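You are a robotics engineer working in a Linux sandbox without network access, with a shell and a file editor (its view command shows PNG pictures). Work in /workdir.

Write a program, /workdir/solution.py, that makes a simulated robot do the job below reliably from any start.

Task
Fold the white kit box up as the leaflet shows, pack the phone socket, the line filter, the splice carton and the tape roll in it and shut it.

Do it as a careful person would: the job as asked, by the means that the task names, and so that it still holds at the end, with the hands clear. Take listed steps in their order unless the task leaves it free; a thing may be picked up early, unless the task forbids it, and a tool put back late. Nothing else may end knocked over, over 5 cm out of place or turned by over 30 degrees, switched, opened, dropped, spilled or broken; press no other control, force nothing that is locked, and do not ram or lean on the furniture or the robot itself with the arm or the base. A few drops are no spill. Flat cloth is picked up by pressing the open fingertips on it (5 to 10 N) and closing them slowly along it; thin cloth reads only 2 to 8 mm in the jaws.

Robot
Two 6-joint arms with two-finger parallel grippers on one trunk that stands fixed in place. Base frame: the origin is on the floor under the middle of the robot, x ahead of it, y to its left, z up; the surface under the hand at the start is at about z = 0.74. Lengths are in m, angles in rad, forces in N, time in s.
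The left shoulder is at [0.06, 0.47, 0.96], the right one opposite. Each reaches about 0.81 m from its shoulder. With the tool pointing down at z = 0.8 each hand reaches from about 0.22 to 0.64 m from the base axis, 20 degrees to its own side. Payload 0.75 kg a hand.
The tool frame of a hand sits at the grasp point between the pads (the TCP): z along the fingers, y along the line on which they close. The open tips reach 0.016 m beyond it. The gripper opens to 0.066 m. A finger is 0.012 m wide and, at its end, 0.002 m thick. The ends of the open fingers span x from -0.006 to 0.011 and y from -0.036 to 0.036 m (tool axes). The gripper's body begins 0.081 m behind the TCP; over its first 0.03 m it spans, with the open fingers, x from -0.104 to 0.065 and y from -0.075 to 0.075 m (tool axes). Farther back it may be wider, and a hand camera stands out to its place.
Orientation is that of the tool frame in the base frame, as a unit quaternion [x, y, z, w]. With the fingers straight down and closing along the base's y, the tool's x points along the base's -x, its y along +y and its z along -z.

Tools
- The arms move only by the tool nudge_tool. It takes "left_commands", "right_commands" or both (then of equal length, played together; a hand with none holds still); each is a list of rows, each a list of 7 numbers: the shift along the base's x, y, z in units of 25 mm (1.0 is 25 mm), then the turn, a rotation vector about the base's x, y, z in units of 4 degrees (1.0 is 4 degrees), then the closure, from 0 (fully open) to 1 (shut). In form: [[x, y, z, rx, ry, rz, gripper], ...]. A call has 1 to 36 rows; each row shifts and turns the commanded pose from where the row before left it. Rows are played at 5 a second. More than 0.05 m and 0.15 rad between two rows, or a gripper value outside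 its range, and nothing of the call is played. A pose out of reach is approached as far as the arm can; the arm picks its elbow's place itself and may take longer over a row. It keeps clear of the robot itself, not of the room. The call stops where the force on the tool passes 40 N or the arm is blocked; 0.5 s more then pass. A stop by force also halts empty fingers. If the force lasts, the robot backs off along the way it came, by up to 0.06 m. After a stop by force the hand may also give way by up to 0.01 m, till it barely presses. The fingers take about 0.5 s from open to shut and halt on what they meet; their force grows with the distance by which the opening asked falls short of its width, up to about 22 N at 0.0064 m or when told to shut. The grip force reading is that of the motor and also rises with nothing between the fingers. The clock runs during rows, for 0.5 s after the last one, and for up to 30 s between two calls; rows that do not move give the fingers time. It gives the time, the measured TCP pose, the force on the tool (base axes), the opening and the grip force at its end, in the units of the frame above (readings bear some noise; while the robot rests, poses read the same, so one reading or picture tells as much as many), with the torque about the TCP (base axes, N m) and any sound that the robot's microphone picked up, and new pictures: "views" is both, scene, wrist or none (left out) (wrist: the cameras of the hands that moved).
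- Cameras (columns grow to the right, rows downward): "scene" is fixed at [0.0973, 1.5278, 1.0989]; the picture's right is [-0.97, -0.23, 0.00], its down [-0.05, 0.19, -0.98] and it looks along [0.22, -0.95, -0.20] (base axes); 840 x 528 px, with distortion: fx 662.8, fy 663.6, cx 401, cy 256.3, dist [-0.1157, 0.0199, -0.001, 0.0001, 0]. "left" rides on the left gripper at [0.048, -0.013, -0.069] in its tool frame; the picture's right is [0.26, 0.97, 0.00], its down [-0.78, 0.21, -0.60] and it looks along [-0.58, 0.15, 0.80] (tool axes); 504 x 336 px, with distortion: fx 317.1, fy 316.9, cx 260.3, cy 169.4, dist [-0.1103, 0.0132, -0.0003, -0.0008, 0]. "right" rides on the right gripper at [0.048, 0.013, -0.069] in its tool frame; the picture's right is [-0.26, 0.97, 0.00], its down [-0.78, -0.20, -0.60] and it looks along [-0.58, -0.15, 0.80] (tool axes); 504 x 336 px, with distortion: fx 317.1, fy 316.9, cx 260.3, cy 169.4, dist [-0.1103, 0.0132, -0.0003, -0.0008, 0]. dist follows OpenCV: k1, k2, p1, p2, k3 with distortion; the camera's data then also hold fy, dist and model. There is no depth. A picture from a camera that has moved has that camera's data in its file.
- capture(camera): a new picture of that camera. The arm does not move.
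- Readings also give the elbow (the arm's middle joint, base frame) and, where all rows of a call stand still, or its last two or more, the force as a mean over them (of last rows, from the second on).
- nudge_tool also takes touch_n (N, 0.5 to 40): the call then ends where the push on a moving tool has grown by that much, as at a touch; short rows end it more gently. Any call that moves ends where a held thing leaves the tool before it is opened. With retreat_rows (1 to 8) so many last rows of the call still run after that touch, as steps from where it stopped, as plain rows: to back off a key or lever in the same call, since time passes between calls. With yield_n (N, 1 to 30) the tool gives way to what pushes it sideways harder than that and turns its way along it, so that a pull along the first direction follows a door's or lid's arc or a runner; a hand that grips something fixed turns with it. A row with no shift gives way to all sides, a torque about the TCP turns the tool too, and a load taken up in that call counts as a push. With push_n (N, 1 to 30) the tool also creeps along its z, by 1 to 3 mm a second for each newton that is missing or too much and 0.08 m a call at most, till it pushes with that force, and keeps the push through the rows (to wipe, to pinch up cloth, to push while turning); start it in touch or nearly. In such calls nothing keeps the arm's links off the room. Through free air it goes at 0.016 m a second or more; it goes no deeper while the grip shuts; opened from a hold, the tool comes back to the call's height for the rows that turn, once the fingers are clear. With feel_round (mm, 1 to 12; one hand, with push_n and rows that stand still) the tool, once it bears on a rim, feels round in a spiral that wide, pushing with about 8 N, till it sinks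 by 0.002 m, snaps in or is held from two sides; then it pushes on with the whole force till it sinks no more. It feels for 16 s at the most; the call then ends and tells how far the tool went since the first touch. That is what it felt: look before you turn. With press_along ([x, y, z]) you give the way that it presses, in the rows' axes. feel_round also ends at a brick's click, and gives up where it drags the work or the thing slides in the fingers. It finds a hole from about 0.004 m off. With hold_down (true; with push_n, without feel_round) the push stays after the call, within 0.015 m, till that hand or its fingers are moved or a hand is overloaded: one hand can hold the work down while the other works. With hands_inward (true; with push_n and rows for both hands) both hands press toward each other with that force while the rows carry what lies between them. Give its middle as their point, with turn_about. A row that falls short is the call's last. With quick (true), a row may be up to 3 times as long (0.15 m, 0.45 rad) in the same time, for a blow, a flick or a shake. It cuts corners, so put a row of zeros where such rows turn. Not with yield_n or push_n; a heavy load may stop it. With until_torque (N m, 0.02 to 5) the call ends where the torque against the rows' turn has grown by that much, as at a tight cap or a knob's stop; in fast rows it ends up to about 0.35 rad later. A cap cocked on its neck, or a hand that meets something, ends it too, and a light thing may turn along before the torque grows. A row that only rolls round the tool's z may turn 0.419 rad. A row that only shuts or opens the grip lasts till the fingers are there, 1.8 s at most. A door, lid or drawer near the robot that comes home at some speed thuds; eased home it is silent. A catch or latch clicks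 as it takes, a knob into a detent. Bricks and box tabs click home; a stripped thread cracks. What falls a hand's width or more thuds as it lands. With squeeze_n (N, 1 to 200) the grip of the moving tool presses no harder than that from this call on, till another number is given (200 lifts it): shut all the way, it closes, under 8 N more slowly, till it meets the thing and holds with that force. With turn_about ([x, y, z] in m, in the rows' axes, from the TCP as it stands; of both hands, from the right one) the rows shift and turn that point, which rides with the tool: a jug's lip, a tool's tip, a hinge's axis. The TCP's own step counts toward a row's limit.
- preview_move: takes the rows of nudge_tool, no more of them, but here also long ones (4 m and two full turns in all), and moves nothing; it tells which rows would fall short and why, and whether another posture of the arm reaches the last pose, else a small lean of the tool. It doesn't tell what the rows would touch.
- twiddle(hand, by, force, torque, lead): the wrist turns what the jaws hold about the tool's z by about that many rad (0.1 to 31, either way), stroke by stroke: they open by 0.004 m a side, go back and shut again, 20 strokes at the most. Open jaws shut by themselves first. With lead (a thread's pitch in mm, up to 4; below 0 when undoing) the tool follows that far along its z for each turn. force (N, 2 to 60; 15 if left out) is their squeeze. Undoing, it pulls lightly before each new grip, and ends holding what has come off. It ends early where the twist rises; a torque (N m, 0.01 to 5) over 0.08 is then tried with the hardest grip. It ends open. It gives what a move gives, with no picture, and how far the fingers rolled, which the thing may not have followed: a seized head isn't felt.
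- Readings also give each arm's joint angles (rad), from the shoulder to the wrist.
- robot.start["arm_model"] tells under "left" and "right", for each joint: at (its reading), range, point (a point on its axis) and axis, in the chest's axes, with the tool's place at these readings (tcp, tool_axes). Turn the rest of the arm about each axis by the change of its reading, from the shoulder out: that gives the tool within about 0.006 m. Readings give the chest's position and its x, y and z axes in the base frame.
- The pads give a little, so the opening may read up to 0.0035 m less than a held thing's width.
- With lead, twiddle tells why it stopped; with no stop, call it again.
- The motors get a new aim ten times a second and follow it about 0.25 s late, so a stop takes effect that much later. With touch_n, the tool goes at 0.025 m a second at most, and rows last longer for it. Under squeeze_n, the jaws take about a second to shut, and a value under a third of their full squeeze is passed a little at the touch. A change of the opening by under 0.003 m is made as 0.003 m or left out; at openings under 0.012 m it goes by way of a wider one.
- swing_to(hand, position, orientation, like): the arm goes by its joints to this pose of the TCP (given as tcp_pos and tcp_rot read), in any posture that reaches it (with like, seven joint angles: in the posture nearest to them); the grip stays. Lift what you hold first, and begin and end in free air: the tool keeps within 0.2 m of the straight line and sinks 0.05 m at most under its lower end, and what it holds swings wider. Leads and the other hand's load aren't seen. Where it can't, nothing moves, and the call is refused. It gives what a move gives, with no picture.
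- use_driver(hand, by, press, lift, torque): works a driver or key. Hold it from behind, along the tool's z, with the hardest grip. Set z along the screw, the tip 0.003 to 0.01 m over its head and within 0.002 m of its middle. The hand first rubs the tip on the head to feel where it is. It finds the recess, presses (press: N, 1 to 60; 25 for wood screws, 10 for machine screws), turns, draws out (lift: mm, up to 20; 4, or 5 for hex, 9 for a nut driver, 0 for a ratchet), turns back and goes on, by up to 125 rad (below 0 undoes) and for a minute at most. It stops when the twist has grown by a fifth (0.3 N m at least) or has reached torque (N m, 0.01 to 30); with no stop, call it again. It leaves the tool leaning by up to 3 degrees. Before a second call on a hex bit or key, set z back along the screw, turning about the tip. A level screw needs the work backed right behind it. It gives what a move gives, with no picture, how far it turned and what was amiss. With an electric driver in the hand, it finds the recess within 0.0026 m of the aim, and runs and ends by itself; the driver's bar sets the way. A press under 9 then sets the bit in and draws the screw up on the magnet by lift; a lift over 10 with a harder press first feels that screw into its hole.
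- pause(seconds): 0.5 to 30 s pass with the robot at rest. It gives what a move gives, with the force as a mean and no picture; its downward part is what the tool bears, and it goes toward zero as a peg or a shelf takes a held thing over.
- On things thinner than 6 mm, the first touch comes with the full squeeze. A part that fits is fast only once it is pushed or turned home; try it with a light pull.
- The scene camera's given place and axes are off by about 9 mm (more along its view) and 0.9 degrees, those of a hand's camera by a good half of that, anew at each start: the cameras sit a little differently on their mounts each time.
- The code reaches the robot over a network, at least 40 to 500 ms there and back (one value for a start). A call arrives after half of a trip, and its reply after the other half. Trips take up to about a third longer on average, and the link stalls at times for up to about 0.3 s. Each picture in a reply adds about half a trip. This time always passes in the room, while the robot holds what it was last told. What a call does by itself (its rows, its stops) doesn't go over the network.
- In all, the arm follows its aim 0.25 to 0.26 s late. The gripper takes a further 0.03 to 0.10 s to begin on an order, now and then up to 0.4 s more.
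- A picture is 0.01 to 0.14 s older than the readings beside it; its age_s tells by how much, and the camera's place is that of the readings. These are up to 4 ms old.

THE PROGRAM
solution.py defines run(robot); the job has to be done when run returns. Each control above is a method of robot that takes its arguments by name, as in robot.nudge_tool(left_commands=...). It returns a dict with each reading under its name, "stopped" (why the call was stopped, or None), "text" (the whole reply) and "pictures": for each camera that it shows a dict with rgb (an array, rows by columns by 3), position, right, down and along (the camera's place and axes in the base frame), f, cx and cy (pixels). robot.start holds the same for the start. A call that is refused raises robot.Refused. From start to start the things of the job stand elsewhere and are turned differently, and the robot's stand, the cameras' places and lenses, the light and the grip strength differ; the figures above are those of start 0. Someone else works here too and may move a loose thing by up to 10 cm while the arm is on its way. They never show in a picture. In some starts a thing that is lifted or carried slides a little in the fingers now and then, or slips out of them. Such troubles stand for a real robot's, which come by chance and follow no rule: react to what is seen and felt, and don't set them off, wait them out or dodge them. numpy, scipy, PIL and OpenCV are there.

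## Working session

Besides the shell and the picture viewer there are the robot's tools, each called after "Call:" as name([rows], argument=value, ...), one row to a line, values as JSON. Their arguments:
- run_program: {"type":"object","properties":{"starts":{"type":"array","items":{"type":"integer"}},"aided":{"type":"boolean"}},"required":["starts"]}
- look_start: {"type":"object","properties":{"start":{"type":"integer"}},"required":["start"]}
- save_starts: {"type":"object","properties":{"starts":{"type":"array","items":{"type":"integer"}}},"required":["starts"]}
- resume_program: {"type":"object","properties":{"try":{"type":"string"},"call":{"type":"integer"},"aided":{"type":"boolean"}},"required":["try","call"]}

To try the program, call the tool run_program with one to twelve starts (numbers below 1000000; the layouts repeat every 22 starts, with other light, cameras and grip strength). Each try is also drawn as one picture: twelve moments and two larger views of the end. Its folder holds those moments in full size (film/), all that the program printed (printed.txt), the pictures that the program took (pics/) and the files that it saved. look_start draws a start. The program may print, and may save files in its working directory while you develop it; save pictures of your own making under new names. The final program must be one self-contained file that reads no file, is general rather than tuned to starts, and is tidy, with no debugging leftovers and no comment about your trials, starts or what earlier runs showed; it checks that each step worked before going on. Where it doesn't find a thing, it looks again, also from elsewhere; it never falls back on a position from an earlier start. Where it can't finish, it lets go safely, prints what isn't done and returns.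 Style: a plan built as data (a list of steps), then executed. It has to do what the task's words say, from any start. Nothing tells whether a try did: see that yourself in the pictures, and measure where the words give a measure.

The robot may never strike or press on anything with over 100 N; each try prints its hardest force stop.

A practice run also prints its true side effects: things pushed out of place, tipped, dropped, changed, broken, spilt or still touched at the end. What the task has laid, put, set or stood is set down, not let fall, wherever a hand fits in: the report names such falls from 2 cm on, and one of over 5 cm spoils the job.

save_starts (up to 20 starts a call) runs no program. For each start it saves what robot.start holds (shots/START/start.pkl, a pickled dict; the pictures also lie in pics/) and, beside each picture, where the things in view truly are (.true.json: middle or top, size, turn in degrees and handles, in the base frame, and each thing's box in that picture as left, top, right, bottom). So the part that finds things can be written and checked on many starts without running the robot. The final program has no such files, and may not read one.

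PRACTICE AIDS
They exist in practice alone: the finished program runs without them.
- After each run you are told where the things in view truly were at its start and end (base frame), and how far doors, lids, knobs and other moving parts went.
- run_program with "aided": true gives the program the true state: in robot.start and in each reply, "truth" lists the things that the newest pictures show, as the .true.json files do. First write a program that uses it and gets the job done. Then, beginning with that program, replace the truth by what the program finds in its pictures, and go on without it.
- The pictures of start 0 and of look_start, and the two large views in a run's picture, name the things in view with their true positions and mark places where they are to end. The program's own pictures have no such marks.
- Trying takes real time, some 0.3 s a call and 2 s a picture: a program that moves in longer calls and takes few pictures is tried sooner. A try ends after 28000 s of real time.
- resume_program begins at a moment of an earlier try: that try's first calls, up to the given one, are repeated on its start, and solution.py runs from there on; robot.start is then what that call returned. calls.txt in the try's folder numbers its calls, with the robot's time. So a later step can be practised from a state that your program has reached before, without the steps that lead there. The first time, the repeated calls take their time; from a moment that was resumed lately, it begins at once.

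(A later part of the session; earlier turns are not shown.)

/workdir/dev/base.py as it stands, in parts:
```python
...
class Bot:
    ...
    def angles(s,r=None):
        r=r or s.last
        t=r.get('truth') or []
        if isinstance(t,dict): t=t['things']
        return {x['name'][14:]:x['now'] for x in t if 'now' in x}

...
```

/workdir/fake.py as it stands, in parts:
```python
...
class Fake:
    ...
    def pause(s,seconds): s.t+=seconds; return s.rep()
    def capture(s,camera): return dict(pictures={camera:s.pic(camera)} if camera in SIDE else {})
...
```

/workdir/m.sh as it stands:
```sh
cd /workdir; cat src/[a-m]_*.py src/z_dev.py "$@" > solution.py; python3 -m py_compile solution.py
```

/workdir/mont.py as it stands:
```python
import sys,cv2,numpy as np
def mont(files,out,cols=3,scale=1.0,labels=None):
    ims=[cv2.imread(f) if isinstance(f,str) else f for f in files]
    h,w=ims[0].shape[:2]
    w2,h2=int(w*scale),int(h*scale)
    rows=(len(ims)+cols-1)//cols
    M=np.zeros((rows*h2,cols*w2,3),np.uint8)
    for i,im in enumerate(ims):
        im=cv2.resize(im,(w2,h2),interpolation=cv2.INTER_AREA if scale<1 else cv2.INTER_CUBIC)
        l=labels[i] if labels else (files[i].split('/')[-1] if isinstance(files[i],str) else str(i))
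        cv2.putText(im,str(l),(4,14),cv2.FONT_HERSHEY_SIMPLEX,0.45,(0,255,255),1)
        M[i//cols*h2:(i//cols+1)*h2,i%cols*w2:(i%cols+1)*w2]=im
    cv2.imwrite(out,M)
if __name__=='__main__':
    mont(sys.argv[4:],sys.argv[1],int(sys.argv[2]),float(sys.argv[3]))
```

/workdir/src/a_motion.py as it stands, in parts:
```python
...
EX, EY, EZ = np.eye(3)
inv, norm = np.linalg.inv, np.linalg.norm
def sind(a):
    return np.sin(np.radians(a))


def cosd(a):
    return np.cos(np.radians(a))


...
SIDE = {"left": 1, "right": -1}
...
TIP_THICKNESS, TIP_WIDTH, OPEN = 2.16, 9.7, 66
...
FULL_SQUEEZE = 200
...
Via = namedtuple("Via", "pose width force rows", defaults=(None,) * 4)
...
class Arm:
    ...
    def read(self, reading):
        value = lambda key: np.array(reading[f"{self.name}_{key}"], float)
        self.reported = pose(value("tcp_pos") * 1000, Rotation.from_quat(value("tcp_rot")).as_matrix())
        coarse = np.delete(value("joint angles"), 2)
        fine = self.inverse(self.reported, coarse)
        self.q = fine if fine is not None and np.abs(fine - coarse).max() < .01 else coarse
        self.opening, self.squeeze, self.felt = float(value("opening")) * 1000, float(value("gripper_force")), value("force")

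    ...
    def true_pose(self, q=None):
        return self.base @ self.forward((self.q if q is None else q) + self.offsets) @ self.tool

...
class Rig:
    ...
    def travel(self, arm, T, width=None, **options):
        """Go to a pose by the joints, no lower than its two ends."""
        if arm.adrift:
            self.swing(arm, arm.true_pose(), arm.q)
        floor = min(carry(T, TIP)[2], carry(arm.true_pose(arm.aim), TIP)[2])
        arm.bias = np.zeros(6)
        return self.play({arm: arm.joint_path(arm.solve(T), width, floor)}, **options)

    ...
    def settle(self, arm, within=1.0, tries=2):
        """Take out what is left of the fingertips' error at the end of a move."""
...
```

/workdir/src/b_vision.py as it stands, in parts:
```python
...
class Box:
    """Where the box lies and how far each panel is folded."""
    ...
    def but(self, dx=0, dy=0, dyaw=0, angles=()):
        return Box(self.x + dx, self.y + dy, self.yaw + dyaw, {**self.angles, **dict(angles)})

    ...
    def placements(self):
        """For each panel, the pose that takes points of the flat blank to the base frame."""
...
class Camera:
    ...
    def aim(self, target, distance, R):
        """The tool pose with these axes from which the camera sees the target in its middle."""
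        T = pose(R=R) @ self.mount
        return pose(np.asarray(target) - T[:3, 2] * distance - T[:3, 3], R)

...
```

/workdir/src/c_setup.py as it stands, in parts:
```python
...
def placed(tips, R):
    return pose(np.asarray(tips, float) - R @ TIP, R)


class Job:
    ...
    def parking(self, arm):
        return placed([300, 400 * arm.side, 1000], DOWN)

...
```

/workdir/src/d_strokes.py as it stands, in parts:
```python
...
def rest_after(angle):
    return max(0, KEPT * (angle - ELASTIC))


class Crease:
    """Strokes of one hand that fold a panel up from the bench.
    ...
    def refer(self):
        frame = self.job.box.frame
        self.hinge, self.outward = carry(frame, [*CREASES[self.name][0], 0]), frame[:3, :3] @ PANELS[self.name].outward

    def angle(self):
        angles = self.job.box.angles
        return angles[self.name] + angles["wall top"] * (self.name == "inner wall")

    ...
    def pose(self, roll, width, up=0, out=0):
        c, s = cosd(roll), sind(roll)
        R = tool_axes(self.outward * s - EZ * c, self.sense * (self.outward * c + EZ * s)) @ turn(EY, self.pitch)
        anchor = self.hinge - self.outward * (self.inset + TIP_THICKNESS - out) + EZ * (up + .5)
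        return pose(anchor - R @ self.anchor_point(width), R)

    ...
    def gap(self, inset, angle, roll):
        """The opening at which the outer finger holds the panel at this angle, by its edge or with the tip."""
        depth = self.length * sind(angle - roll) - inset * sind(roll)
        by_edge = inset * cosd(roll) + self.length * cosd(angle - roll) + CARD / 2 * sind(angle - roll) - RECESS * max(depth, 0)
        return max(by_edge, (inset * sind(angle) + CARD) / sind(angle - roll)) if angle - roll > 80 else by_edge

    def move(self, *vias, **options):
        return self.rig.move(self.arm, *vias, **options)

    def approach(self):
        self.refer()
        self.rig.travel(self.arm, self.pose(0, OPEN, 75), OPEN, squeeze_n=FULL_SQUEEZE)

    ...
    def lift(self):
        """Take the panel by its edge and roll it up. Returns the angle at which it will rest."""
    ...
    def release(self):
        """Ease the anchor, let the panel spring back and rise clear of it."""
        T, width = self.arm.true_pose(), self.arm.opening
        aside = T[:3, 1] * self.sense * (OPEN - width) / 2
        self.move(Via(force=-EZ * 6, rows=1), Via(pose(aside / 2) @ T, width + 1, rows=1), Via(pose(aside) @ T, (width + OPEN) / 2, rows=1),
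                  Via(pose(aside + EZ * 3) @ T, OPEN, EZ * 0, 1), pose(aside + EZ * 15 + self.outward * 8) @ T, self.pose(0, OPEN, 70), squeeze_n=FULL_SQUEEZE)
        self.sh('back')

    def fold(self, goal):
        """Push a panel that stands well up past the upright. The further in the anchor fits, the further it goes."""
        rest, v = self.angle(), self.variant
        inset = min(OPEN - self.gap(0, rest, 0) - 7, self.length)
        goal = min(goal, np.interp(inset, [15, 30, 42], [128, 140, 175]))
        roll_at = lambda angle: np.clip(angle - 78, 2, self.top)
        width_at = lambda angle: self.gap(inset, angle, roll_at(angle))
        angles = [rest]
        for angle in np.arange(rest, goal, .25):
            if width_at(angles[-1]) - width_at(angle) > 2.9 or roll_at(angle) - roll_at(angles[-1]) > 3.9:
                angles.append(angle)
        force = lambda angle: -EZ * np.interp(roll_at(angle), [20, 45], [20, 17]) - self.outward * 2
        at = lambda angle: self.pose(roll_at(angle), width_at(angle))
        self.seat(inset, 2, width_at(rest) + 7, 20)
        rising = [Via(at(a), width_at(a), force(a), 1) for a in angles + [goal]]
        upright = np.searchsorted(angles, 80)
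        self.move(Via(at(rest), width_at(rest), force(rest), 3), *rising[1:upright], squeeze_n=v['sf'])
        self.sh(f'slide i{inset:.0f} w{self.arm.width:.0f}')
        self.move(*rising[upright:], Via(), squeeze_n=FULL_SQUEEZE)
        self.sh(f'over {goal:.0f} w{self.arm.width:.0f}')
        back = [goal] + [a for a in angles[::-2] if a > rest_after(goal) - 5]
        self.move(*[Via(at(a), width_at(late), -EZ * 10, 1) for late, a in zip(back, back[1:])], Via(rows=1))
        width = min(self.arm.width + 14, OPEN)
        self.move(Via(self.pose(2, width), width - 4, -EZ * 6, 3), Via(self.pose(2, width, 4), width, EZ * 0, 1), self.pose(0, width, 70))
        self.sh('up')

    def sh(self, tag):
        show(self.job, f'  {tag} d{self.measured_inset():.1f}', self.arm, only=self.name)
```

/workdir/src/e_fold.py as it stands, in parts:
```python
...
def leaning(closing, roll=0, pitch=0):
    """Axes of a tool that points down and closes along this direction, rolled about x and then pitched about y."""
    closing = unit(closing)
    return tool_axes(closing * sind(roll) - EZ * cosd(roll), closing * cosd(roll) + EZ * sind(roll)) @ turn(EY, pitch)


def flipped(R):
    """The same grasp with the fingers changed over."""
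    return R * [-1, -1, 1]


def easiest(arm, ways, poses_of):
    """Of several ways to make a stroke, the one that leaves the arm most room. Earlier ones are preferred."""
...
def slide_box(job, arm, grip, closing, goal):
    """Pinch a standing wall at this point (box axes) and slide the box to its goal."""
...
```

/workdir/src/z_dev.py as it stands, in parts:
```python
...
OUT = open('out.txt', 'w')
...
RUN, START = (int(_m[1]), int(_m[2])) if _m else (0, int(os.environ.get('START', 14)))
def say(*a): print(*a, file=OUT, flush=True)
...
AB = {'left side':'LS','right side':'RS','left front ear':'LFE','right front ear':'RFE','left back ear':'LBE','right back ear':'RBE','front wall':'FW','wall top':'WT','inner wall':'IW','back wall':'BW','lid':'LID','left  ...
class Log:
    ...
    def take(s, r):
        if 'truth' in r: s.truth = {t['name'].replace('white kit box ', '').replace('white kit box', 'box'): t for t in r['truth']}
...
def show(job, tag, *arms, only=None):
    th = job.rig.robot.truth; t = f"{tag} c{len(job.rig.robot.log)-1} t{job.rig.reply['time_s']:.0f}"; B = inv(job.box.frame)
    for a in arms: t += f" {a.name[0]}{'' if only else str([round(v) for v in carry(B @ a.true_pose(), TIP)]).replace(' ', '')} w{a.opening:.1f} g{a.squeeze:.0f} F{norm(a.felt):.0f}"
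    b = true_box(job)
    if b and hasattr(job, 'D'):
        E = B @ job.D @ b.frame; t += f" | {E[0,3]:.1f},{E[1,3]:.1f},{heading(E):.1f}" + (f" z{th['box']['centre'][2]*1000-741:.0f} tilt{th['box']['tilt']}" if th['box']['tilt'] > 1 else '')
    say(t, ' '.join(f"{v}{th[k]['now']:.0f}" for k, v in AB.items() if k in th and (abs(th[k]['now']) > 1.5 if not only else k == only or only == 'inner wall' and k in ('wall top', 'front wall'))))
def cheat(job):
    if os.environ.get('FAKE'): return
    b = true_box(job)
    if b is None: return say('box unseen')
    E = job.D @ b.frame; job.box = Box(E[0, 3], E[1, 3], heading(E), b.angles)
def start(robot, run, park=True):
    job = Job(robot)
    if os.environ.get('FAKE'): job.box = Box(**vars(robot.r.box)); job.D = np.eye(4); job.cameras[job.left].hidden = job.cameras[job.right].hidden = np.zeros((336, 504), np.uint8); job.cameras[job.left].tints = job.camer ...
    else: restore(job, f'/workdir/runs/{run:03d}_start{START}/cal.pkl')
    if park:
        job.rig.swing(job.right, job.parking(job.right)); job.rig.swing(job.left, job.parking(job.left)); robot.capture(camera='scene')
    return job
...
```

```bash
cd /workdir && cat > o.sh <<'E'
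# compact out.txt: sh o.sh RUN [grep -v pattern] [width]
for d in runs/$1_*; do echo "== $d"; grep -v "${2:-^zzz}" $d/out.txt | sed -e 's/ t[0-9]* / /; s/ l w/ w/; s/stopped in row/stop/; s/(left hand): the held thing left.*/held/; s/^  *//; s/  */ /g' | cut -c1-${3:-90}; done; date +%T
E
sh o.sh 037 'roll 23\|pinched'
```

```text
== runs/037_start14
# left side 1 12 14
v1 roll 45.0 e-8.6 d11.9 c9 w50.6 g0 F21 | -0.6,-0.3,-0.1 LS2
roll 45.0 e-1.3 d10.8 c17 w55.3 g6 F23 | 1.2,-1.0,0.7 LS55
v1 roll 45 e-7.9 d13.4 c24 w42.9 g0 F19 | -0.1,0.0,-0.1 LS88
v0 slide i24 w33 d21.7 c31 w32.4 g0 F16 | -0.9,0.3,0.1 LS76
over 135 w18 d25.1 c32 w16.9 g0 F20 | 2.7,-2.3,0.3 LS130
up d25.1 c34 w47.2 g0 F5 | 2.2,1.1,0.3 LS69
v1 slide i45 w52 d42.7 c40 w50.6 g0 F24 | -0.0,-0.2,-0.0 LS79
over 146 w27 d46.7 c41 w26.7 g0 F26 | 3.8,-3.5,0.2 LS139
up d46.1 c43 w65.1 g0 F5 | 4.9,-1.1,0.3 LS76
slid c50 l[-95,2,85] w55.8 g0 F5 | -1.8,-4.1,-0.4 LS76
# right side 1 0 14
v1 roll 45.0 e-6.5 d12.6 c57 w53.1 g0 F17 | -1.1,0.0,0.5 RS3
roll 45.0 e-3.4 d8.4 c66 w54.8 g4 F15 | -1.1,0.0,0.3 RS55
v1 roll 45 e-3.2 d12.0 c73 w47.7 g4 F15 | -0.8,0.7,0.3 RS79
slid c81 l[-95,2,87] w55.5 g0 F5 | -1.8,-2.7,0.0 LS76 RS37
v0 slide i20 w27 d21.1 c87 w29.4 g0 F18 | -0.0,-0.0,0.0 RS79
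over 132 w17 d21.3 c88 w16.1 g0 F23 | -0.3,0.3,-0.1 RS132
up d20.4 c90 w47.3 g0 F6 | -2.8,0.9,-0.1 RS69
v1 slide i44 w52 d43.6 c96 w51.2 g0 F18 | 0.5,-0.0,-0.1 RS81
over 146 w27 d43.4 c97 w26.4 g0 F21 | -0.2,0.0,0.1 RS142
up d42.5 c99 w65.7 g0 F5 | -4.1,1.1,-0.1 RS78
# left lid wing -1 0 11
v1 roll 45.0 e-3.7 d15.9 c104 w51.6 g5 F14 | -0.1,-0.3,-0.3 LW61
! 105 stop 1 held
v0 ! 112 stop 10 (left hand): the force on the tool passed its limit at 40 N (the readings
~~~~~~^^^^^^
File "solution.py", line 861, in fold
self.move(Via(at(rest), width_at(rest), force(rest), 3), *rising[1:upright], squeeze_n=v['
~~~~~~~~~^^^^^^^^^^^^^^^^^^^^^^^^^^^^^^^^^^^^^^^^^^^^^^^^^^^^^^^^^^^^^^^^^^^^^^^^^^^^^^^^^
File "solution.py", line 799, in move
return self.rig.move(self.arm, *vias, **options)
~~~~~~~~~~~~~^^^^^^^^^^^^^^^^^^^^^^^^^^^^
File "solution.py", line 298, in move
return self.play({arm: arm.path(vias, step, spin)}, **options)
~~~~~~~~~^^^^^^^^^^^^^^^^^^^^^^^^^^^^^^^^^^^^^^^^^^^^^^
File "solution.py", line 293, in play
raise Trouble(f"a move was stopped: {self.reply['stopped'] or 'out of reach'}")
<run_path>.Trouble: a move was stopped: stop 10 (left hand): the force on the tool passed 

real 393 sim 225.9
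== runs/037_start4
# left side -1 0 14
v1 roll 45 e-1.5 d10.3 c17 w55.1 g5 F24 | 0.2,-0.4,0.2 LS61
v0 slide i15 w24 d18.5 c23 w45.2 g0 F22 | 4.2,-2.3,-0.5 LS52
over 128 w14 d15.4 c24 w10.9 g0 F30 | 5.1,-2.3,-0.4 LS125
up d15.2 c26 w40.6 g0 F4 | 5.5,-1.0,-0.6 LS64
v1 slide i41 w49 d38.5 c31 w48.5 g0 F19 | -0.6,0.3,-0.1 LS78
over 146 w25 d39.5 c32 w23.4 g0 F22 | 1.0,-1.2,-0.0 LS141
up d41.7 c34 w61.4 g0 F4 | 2.6,1.1,0.1 LS76
slid c41 l[-93,1,89] w55.8 g0 F5 | -2.1,-3.8,0.2 LS76
# right side 1 0 14
roll 45.0 e-5.6 d9.7 c48 w51.8 g3 F13 | -7.1,3.0,0.5 RS49
v1 roll 45 e-5.8 d9.8 c56 w45.9 g4 F13 | -7.9,2.5,0.6 RS68
slid c64 l[-94,-1,89] w55.8 g0 F4 | -2.1,-0.7,0.3 LS76 RS32
v0 slide i18 w27 d21.4 c68 w27.1 g0 F13 | -3.2,1.8,0.0 RS77
over 130 w15 d21.2 c69 w14.9 g0 F23 | -3.2,2.0,0.1 RS129
up d16.0 c71 w40.9 g0 F5 | -4.4,1.7,-0.2 RS67
v1 slide i43 w52 d45.7 c76 w50.5 g0 F17 | -5.6,2.3,0.2 RS76
over 146 w26 d45.7 c77 w25.7 g0 F21 | -6.8,3.1,0.2 RS138
up d41.2 c79 w64.0 g0 F5 | -9.0,3.0,-0.0 RS75
# left lid wing -1 12 11
v1 roll 45.0 e-2.3 d16.3 c91 w52.5 g5 F22 | -0.9,-0.2,0.1 LW62
v0 slide i20 w27 d27.0 c98 w56.1 g8 F36 | 8.3,0.2,0.1 LW28
! 99 stop 2 (left hand): the force on the tool passed its limit at 44 N (the readings are 
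File "solution.py", line 1005, in crease
else: c.fold(over)
~~~~~~^^^^^^
File "solution.py", line 863, in fold
self.move(*rising[upright:], Via(), squeeze_n=FULL_SQUEEZE)
~~~~~~~~~^^^^^^^^^^^^^^^^^^^^^^^^^^^^^^^^^^^^^^^^^^^^^^^^^^
File "solution.py", line 799, in move
return self.rig.move(self.arm, *vias, **options)
~~~~~~~~~~~~~^^^^^^^^^^^^^^^^^^^^^^^^^^^^
File "solution.py", line 298, in move
return self.play({arm: arm.path(vias, step, spin)}, **options)
~~~~~~~~~^^^^^^^^^^^^^^^^^^^^^^^^^^^^^^^^^^^^^^^^^^^^^^
File "solution.py", line 293, in play
raise Trouble(f"a move was stopped: {self.reply['stopped'] or 'out of reach'}")
<run_path>.Trouble: a move was stopped: stop 2 (left hand): the force on the tool passed i

real 374 sim 211.8
== runs/037_start9
# left side 1 20 14
roll 45.0 e-6.5 d9.4 c9 w51.0 g0 F20 | -1.1,0.1,0.1 LS13
v1 roll 45 e-1.9 d12.3 c17 w53.7 g4 F23 | 0.5,-0.2,0.4 LS68
v0 slide i17 w24 d17.8 c23 w38.4 g0 F24 | 0.9,-0.1,0.0 LS63
over 129 w15 d18.6 c24 w12.9 g0 F19 | 3.3,-1.5,0.1 LS128
up d19.8 c26 w41.1 g0 F5 | 3.5,1.7,-0.1 LS69
v1 slide i44 w52 d42.7 c31 w50.3 g0 F21 | -1.0,0.4,0.1 LS80
over 146 w27 d46.2 c32 w25.2 g0 F20 | 3.3,-2.1,0.4 LS143
up d45.4 c34 w65.3 g0 F6 | 3.7,0.5,0.4 LS77
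slid c40 l[-97,1,87] w55.8 g0 F5 | -4.0,-1.6,-0.2 LS77
# right side 1 0 14
v1 roll 45.0 e-8.0 d13.5 c53 w51.0 g0 F15 | -2.8,1.7,0.7 RS8
v0 roll 45 e-8.7 d10.3 c59 w49.0 g2 F14 | -11.9,2.8,0.2 RS50
! 60 stop 1 held
slid c68 l[-92,1,88] w55.8 g0 F6 | -3.0,-1.8,-0.2 LS77 RS24
v1 roll 45 e-6.2 d13.3 c75 w43.9 g6 F14 | -14.3,4.7,0.2 RS67
v0 slide i17 w24 d20.4 c81 w25.8 g0 F18 | -4.0,2.0,0.0 RS77
over 130 w15 d21.1 c82 w13.3 g0 F22 | -4.4,2.0,0.1 RS129
up d19.7 c84 w41.5 g0 F5 | -6.4,2.0,0.1 RS69
slid c91 l[-92,0,88] w55.8 g0 F5 | -4.0,-2.6,-0.2 LS77 RS68
v1 slide i44 w52 d44.2 c97 w51.3 g0 F18 | -2.0,1.3,-0.0 RS77
over 146 w27 d43.8 c98 w25.5 g0 F23 | -2.9,1.7,0.2 RS141
up d44.2 c100 w64.6 g0 F5 | -6.0,1.8,-0.0 RS78
# left lid wing -1 12 11
roll 45.0 e-1.6 d17.3 c106 w52.7 g5 F24 | -0.1,-0.2,-0.1 LW64
v1 ! 111 stop 13 (left hand): the force on the tool passed its limit at 42 N (the readings
~~~~~~^^^^^^
File "solution.py", line 861, in fold
self.move(Via(at(rest), width_at(rest), force(rest), 3), *rising[1:upright], squeeze_n=v['
~~~~~~~~~^^^^^^^^^^^^^^^^^^^^^^^^^^^^^^^^^^^^^^^^^^^^^^^^^^^^^^^^^^^^^^^^^^^^^^^^^^^^^^^^^
File "solution.py", line 799, in move
return self.rig.move(self.arm, *vias, **options)
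~~~~~~~~~~~~~^^^^^^^^^^^^^^^^^^^^^^^^^^^^
File "solution.py", line 298, in move
return self.play({arm: arm.path(vias, step, spin)}, **options)
~~~~~~~~~^^^^^^^^^^^^^^^^^^^^^^^^^^^^^^^^^^^^^^^^^^^^^^
File "solution.py", line 293, in play
raise Trouble(f"a move was stopped: {self.reply['stopped'] or 'out of reach'}")
<run_path>.Trouble: a move was stopped: stop 13 (left hand): the force on the tool passed 

real 423 sim 244.7
11:01:50
```

```bash
cd /workdir
python3 - <<'E'
s=open('src/d_strokes.py').read()
a=s.index("        roll_at = lambda angle: np.clip(angle - 78"); b=s.index("        width_at = lambda angle: self.gap(inset, angle, roll_at")
s=s[:a]+'''        assist = np.degrees(np.arcsin(np.clip((sind(44) - sind(rest)) * self.length / inset, sind(2), sind(24))))
        freed = assist + np.degrees(np.arcsin(min(1, sind(rest) + inset * sind(assist) / self.length)))
        roll_at = lambda angle: np.clip(angle - 78, np.interp(angle, [rest, freed, freed + 30], [2, assist, 2]), self.top)
'''+s[b:]
s=s.replace("roll_at(angle) - roll_at(angles[-1]) > 3.9","abs(roll_at(angle) - roll_at(angles[-1])) > 3.9")
s=s.replace('''        upright = np.searchsorted(angles, 80)
        self.move(Via(at(rest), width_at(rest), force(rest), 3), *rising[1:upright], squeeze_n=v['sf'])
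        self.sh(f'slide i{inset:.0f} w{self.arm.width:.0f}')
        self.move(*rising[upright:], Via(), squeeze_n=FULL_SQUEEZE)
        self.sh(f'over {goal:.0f} w{self.arm.width:.0f}')
''','''        upright = np.searchsorted(angles, 85)
        done = self.move(Via(at(rest), width_at(rest), force(rest), 3), *rising[1:upright], squeeze_n=8, may_stop=True)
        if not done or self.arm.opening > self.arm.width + 16:
            self.sh(f'STUCK i{inset:.0f} w{self.arm.width:.0f}')
            return self.release()
        if not self.move(*rising[upright:], Via(), squeeze_n=FULL_SQUEEZE, may_stop=True):
            return self.release()
        self.sh(f'over {goal:.0f} i{inset:.0f} w{self.arm.width:.0f}')
''')
s=s.replace("back = [goal] + [a for a in angles[::-2] if a > rest_after(goal) - 5]","back = [goal] + [a for a in angles[::-2] if a > 80]")
s=s.replace("width = min(self.arm.width + 14, OPEN)","width = min(self.gap(inset, rest_after(goal), 2) + 14, OPEN)")
s=s.replace("rest, v = self.angle(), self.variant\n        inset = min(OPEN","rest = self.angle()\n        inset = min(OPEN")
s=s.replace("    def approach(self):",'''    def inspect(self):
        """Look at the panel from the inner side."""
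        self.refer()
        pitch, hands = self.pitch, []
        for roll in (22, 8):
            for self.pitch in (pitch, 0, 14, -14, 26, -26):
                hands.append(self.pose(roll, OPEN)[:3, :3])
        self.pitch = pitch
        self.job.inspect(self.arm, self.hinge + self.outward * 10, hands, [self.name])

    def approach(self):''')
open('src/d_strokes.py','w').write(s)
s=open('src/c_setup.py').read()
s+='''
    def inspect(self, arm, target, hands, panels=(), distance=270):
        camera = self.cameras[arm]
        views = [camera.aim(target, distance, R) for R in hands if (R @ camera.mount[:3, 2])[2] < -.6]
        T = easiest(arm, [T for T in views if T[0, 3] > 285] or views, lambda T: [T])
        self.rig.travel(arm, T, OPEN, views="wrist")
        self.locate(camera.take(), panels)

    def locate(self, picture, panels):
        cheat(self)
'''
open('src/c_setup.py','w').write(s)
E
cat >> src/e_fold.py <<'E'


def pitched(arm, lean):
    """Box axes of a tool that closes across the box and leans toward its arm's own side, its camera below."""
    return leaning(arm.side * EX, 0, -lean)


def corner(point, R, side):
    """The pose that puts the fingertips' lower (1) or upper (-1) corners at this point."""
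    return placed(np.asarray(point, float) - R[:, 0] * side * TIP_WIDTH / 2, R)


def press_on(job, arm, point, lean, force, width=40):
    """Hold the box down with both fingertips."""
    rig, T = job.rig, job.box.frame @ corner(point, pitched(arm, lean), 1)
    rig.travel(arm, pose(EZ * (100 - point[2])) @ T, width, squeeze_n=FULL_SQUEEZE)
    rig.move(arm, pose(EZ * 4) @ T, Via())
    rig.settle(arm)
    rig.move(arm, Via(T, rows=1), Via(force=-EZ * force, rows=3))
    show(job, '  held', arm)


def let_up(job, arm, height=100):
    T = arm.true_pose(arm.aim)
    job.rig.move(arm, Via(force=EZ * 0, rows=2), pose(EZ * height) @ T)


def fold_ear(job, arm, side, end):
    """One finger sweeps the ear round; then the jaws press it against its side wall, so that it stays in."""
    rig, frame = job.rig, job.box.frame
    s, e, height = SIDE[side] * -1, (1 if end == "back" else -1), 30
    slant = height / np.tan(np.radians(job.box.angles[f"{side} side"]))

    def at(R, inward, beyond, width, up=0):
        tips = [s * (91 + slant - inward + width / 2), e * (92.1 + beyond), height + up]
        return Via(frame @ placed(tips, R), width)
    sweep = [(-26, 30, 52), (8, 32, 52), (26, 22, 52), (36, 2, 52), (36, -16, 52), (30, -28, 46), (slant + 10.5, -28, 12)]
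    hands = [leaning(arm.side * EX, roll * arm.side, -lean) for lean, roll in ((22, 0), (32, 0), (40, 0), (46, 0), (42, 12), (48, 16))]
    R = easiest(arm, hands, lambda R: [at(R, *point).pose for point in sweep])
    rig.travel(arm, at(R, *sweep[0], 60).pose, 52, squeeze_n=FULL_SQUEEZE)
    rig.move(arm, at(R, *sweep[0]), Via())
    rig.move(arm, *[at(R, *point) for point in sweep[1:-1]], step=9)
    show(job, '  swept', arm)
    rig.move(arm, at(R, *sweep[-1])._replace(rows=6), Via(rows=2))
    show(job, '  pressed', arm)
    rig.move(arm, at(R, *sweep[-2])._replace(rows=4), at(R, 36, -10, 52), at(R, 36, 16, 52), at(R, 36, 16, 52, 60), step=14)
    show(job, f'{side} {end} ear', arm)


def across_front(job, roll, width, y, z, finger, pitch=0, flip=False):
    """A waypoint at the front wall, given by the tip of the inner (1) or outer (-1) finger."""
    R = leaning(EY, roll, pitch)
    tips = np.array([-12, y, z]) - R[:, 1] * finger * width / 2
    return Via(job.box.frame @ placed(tips, flipped(R) if flip else R), width)


def scoop_front(job, arm):
    """Slide the outer finger under the inner wall's raised edge and lift the whole front."""
    rig, low = job.rig, 2.4
    path = [(-213, low), (-192, low), (-178, 7), (-160, 22), (-138, 46), (-120, 63), (-108, 70)]
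    at = lambda y, z, flip: across_front(job, 36, OPEN, y, z, -1, 0, flip)
    flip = easiest(arm, (False, True), lambda flip: [at(*point, flip).pose for point in path])
    rig.travel(arm, at(-213, 80, flip).pose, OPEN, squeeze_n=FULL_SQUEEZE)
    rig.move(arm, at(-213, low + 2, flip), Via())
    rig.settle(arm)
    rig.move(arm, *[at(*point, flip) for point in path[:3]], step=6)
    show(job, '  under', arm)
    rig.move(arm, *[at(*point, flip) for point in path[3:]], step=10)
    show(job, '  raised', arm)
    rig.move(arm, at(-138, 50, flip), at(-185, 42, flip), at(-250, 60, flip))
    show(job, 'scooped', arm)


def roll_front(job, arm):
    """The inner finger takes the inner wall over the ears while the outer one backs the front wall."""
    rig = job.rig
    path = [(40, 4, -200, 40), (40, 20, -150, 48), (42, 34, -120, 62), (45, 35, -96, 70), (46, 36, -76, 70), (28, 39, -61.5, 62),
            (15, 39.5, -57.5, 50), (10, 35, -61, 38), (8, 27, -69, 28), (4, 12, -83.5, 21), (2, 6, -89, 19)]

    def vias(way):
        return [across_front(job, *point, 1, way[0] * np.interp(k, [1, 5], [0, 1]), way[1]) for k, point in enumerate(path)]
    way = easiest(arm, [(pitch, flip) for pitch in (0, -12, -20, -28) for flip in (False, True)], lambda way: [v.pose for v in vias(way)])
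    steps = vias(way)
    rig.travel(arm, pose(EZ * 40) @ steps[0].pose, 4, squeeze_n=FULL_SQUEEZE)
    for a, b in ((0, 3), (3, 5), (5, 6), (6, 7), (7, 9), (9, 11)):
        rig.move(arm, *steps[a:b], step=8, spin=.07)
        show(job, f'  roll{b} {way}', arm)
    rig.move(arm, Via(width=0, rows=2), Via(rows=3))
    show(job, 'rolled', arm)


def drag_held(job, arm, goal):
    """Slide the box by the wall that this hand pinches."""
    hold = inv(job.box.frame) @ arm.true_pose(arm.aim)
    job.rig.move(arm, pose(EZ * 1.5) @ job.box.frame @ hold, pose(EZ * 1.5) @ goal.frame @ hold, goal.frame @ hold, Via(), step=12)
    job.rig.settle(arm)
    job.box = goal
    job.rig.move(arm, Via(force=-EZ * 12, rows=2))


def lift_lid(job, arm):
    """Pinch the standing flap and lift the lid till the back wall stays off the bench."""
    rig, box = job.rig, job.box

    def at(angle, R, up=0):
        lid = box.but(angles={"back wall": angle, "lid": 0}).placements()["lid"]
        return lid @ placed([0, 328.7, 16 + up], R)
    hands = [f(leaning(EY, 0, pitch)) for pitch in (0, 12, -12) for f in (np.array, flipped)]
    R = easiest(arm, hands, lambda R: [at(angle, R) for angle in (0, 15, 30, 48)])
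    rig.travel(arm, at(0, R, 70), 50, squeeze_n=FULL_SQUEEZE)
    rig.move(arm, at(0, R), Via(), Via(width=0, rows=4), Via(rows=2))
    rig.move(arm, *[at(angle, R) for angle in range(6, 49, 6)], Via(), step=14)
    show(job, '  lifted', arm)
    rig.move(arm, *[at(angle, R) for angle in (40, 30, 20)], Via(), Via(width=50, rows=3), at(20, R, 55))
    show(job, 'lid lifted', arm)


def on_lid(job, arm, y, z, lean=48):
    """A waypoint behind the lid, given by the fingertips' upper corners."""
    return job.box.frame @ corner([0, y, z], pitched(arm, lean), -1)


def raise_back(job, arm):
    """Push the lid up by its far end, then slide down behind it and set the back wall upright."""
    rig, rest = job.rig, job.box.angles["back wall"] + .78 * job.box.angles["lid"]
    arc = lambda radius, angle: on_lid(job, arm, 94.6 + radius * cosd(angle), radius * sind(angle))
    rig.travel(arm, arc(300, rest + 12), 40, squeeze_n=FULL_SQUEEZE)
    rig.move(arm, arc(275, rest - 8), arc(215, rest - 7), *[arc(np.interp(a, [20, 84], [208, 188]), a) for a in np.linspace(rest, 85, 8)])
    show(job, '  lid up', arm)
    rig.move(arm, on_lid(job, arm, 104, 88), on_lid(job, arm, 96, 60), on_lid(job, arm, 94, 44), Via(), step=14)
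    show(job, 'back up', arm)


def shut_lid(job, arm, helper):
    rig = job.rig
    arc = lambda radius, angle, lean: on_lid(job, arm, 94.6 + radius * cosd(angle), 53 + radius * sind(angle), lean)
    for stage in ([(10, 95, 48), (24, 110, 48), (28, 125, 46)], [(32, 140, 42), (40, 150, 38)], [(60, 160, 36), (75, 164, 35)], [(95, 169, 35), (105, 173, 35)]):
        rig.move(arm, *[arc(*point) for point in stage], step=7)
        show(job, f'  lid {stage[-1]}', arm)
    T = helper.true_pose(helper.aim)
    rig.move(helper, Via(force=EZ * 0, rows=2), pose([0, -15, 6]) @ T, pose([0, -80, 60]) @ T)
    rig.move(arm, arc(150, 176, 25), arc(160, 179, 20), Via(force=-EZ * 10, rows=3), Via(rows=3), step=8)
    show(job, '  pressed', arm)
    let_up(job, arm, 6); show(job, '  eased', arm)
    let_up(job, arm, 120)
E
cat > src/x4.py <<'E'
V=[dict(s0=7,s1=6,n=20,h=2,stages=(23,)),dict(s0=6,s1=5,n=21,h=0,stages=())]
FAKE=os.environ.get('FAKE')
def look(job):
    job.rig.robot.capture(camera='scene'); cheat(job)
def fk(job,**k):
    if FAKE: job.box.angles.update({n:k[a] for n,a in AB.items() if a in k})
def home(job,tol=22):
    for i in range(2):
        cheat(job); b=job.box
        if abs(b.yaw)<5 and -tol<b.x-385<14 and abs(b.y-165)<tol: break
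        slide_box(job,job.left,[-94,0,18],EX,Box(390,165,0,b.angles))
def crease(job,name,goal,over,top=45):
    if name!='left side': home(job)
    cheat(job); c=Crease(job,job.left,name,top); say('#',name,c.sense,c.pitch,round(c.press)); k=START//2; sh=c.sh
    c.sh=lambda tag: None if tag in('close','back') else sh(tag)
    for i in range(9):
        c.inspect(); a=c.angle()
        if a>=goal: break
        if name!='left side' and job.box.x<355: home(job)
        c.approach(); c.variant=V[(k+i)%2]; OUT.write(f'v{(k+i)%2}')
        try: c.lift() if a<24 else c.fold(over)
        except Trouble as e: say('T',str(e)[:60]); c.release()
        if FAKE: job.box.angles[name]=min(goal,[30,68,90][int(a>=24)+int(a>=60)])
def creases(job):
    crease(job,'left side',72,146)
    crease(job,'right side',72,146)
    for n in('left lid wing','right lid wing','lid flap'): crease(job,n,85,174)
    crease(job,'inner wall',7,0,36)
    home(job,12)
    job.rig.travel(job.left,job.parking(job.left)); look(job); show(job,'CREASED')
def front(job):
    L,R=job.left,job.right
    press_on(job,L,[0,55,.5],35,16); look(job)
    for s in('right','left'): fold_ear(job,R,s,'front'); look(job)
    scoop_front(job,R); look(job); roll_front(job,R); fk(job,FW=90,IW=90,WT=90,LS=90,RS=90,LFE=90,RFE=90); look(job)
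    let_up(job,L); drag_held(job,R,Box(390,60,0,job.box.angles)); look(job); show(job,'FRONT')
def back(job):
    L,R=job.left,job.right
    for s in('right','left'): fold_ear(job,L,s,'back'); look(job)
    lift_lid(job,L); fk(job,BW=19); look(job); raise_back(job,L); look(job)
    job.rig.move(L,on_lid(job,L,104,88),on_lid(job,L,120,185),on_lid(job,L,220,160),on_lid(job,L,290,170)); fk(job,BW=45,LID=16)
    T=R.true_pose(R.aim); job.rig.move(R,Via(force=EZ*0,rows=1),Via(width=40,rows=3),pose(EZ*90)@T); look(job); show(job,'BACK')
def shut(job):
    L,R=job.left,job.right
    press_on(job,R,[0,-92.3,53],45,10,56); raise_back(job,L); shut_lid(job,L,R); look(job); show(job,'SHUT')
    job.rig.robot.pause(seconds=5); look(job); show(job,'later')
def main(robot):
    job=start(robot,33); creases(job); front(job); back(job); shut(job)
E
sh m.sh src/x4.py && python3 fake.py 14 | cut -c1-120 | grep -v '^v\|^  roll 45\|^  up' | sed 's/|.*//' | head -70
```

```text
# left side -1 -12 14
  pinched c30 t71 l[-94,0,18] w0.0 g22 F1 
  slid c32 t76 l[-94,0,88] w56.0 g22 F1 
# right side 1 0 14
   ~ left n14 maxstep 0.18 min q4 0.46 end [0.67, 0.74, 1.5, -0.17, 0.77, -0.79] True
# left lid wing -1 0 11
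# right lid wing 1 20 14
# lid flap 1 0 12
# inner wall -1 0 14
CREASED c138 t372 
  held c141 t381 l[0,51,3] w40.0 g22 F1 
  swept c145 t391 r[94,-64,30] w46.0 g22 F1 
  pressed c146 t394 r[87,-64,30] w12.0 g22 F1 
right front ear c147 t397 r[91,-108,90] w52.0 g22 F1 
  swept c151 t405 r[-94,-64,30] w46.0 g22 F1 
  pressed c152 t408 r[-86,-64,30] w12.0 g22 F1 
left front ear c153 t411 r[-91,-108,90] w52.0 g22 F1 
  under c157 t419 r[-12,-151,26] w66.0 g22 F1 
  raised c158 t422 r[-12,-81,89] w66.0 g22 F1 
scooped c159 t425 r[-12,-223,79] w66.0 g22 F1 
  roll3 (-20, False) c162 t430 r[-12,-133,51] w34.0 g22 F1 
  roll5 (-20, False) c163 t432 r[-12,-89,57] w36.0 g22 F1 
  roll6 (-20, False) c164 t435 r[-12,-79,53] w39.0 g22 F1 
  roll7 (-20, False) c165 t437 r[-12,-77,45] w39.5 g22 F1 
  roll9 (-20, False) c166 t438 r[-12,-82,26] w27.0 g22 F1 
  roll11 (-20, False) c167 t440 r[-12,-92,19] w6.0 g22 F1 
rolled c168 t442 r[-12,-92,19] w0.0 g22 F1 
FRONT c173 t448 
  swept c176 t457 l[84,64,30] w46.0 g22 F1 
  pressed c177 t459 l[86,64,30] w12.0 g22 F1 
right back ear c178 t462 l[81,108,90] w52.0 g22 F1 
  swept c182 t471 l[-84,64,30] w46.0 g22 F1 
  pressed c183 t474 l[-86,64,30] w12.0 g22 F1 
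left back ear c184 t477 l[-81,108,90] w52.0 g22 F1 
  lifted c188 t488 l[0,239,184] w0.0 g22 F1 
lid lifted c189 t492 l[0,290,147] w50.0 g22 F1 
  lid up c192 t504 l[0,114,184] w40.0 g22 F1 
back up c193 t508 l[0,97,40] w40.0 g22 F1 
BACK c197 t515 
  held c200 t524 r[0,-89,56] w56.0 g22 F1 
  lid up c202 t530 l[0,114,184] w40.0 g22 F1 
back up c203 t534 l[0,97,40] w40.0 g22 F1 
  lid (28, 125, 46) c204 t536 l[0,82,72] w40.0 g22 F1 
  lid (40, 150, 38) c205 t538 l[0,64,70] w40.0 g22 F1 
  lid (75, 164, 35) c206 t540 l[0,26,71] w40.0 g22 F1 
  lid (105, 173, 35) c207 t542 l[0,-6,63] w40.0 g22 F1 
  pressed c209 t548 l[0,-61,54] w40.0 g22 F1 
  eased c210 t550 l[0,-61,60] w40.0 g22 F1 
SHUT c212 t552 
later c214 t552 
real 2 sim None
```

```bash
cd /workdir && wc -l src/*.py && cat m.sh o.sh last.sh
```

```text
  326 src/a_motion.py
  359 src/b_vision.py
   60 src/c_setup.py
  152 src/d_strokes.py
  190 src/e_fold.py
    6 src/x1.py
   11 src/x2.py
   17 src/x3.py
   48 src/x4.py
   69 src/z_dev.py
 1238 total
cd /workdir; cat src/[a-m]_*.py src/z_dev.py "$@" > solution.py; python3 -m py_compile solution.py
# compact out.txt: sh o.sh RUN [grep -v pattern] [width]
for d in runs/$1_*; do echo "== $d"; grep -v "${2:-^zzz}" $d/out.txt | sed -e 's/ t[0-9]* / /; s/ l w/ w/; s/stopped in row/stop/; s/(left hand): the held thing left.*/held/; s/^  *//; s/  */ /g' | cut -c1-${3:-90}; done; date +%T
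# usage: last.sh [cam] [cols] [scale] : print out.txt of newest run, montage of its pictures
d=$(ls -dt runs/* | head -1); echo $d; date +%T; cat $d/out.txt; tail -5 $d/printed.txt
python3 - <<P
from mont import *
import glob
f=sorted(x for x in glob.glob('$d/pics/*${1}.png') if '/000_' not in x)
if f: mont([cv2.resize(cv2.imread(x),(504,336)) for x in f],'v/a.png',${2:-4},${3:-0.8},[x.split('/')[-1] for x in f])
P
```

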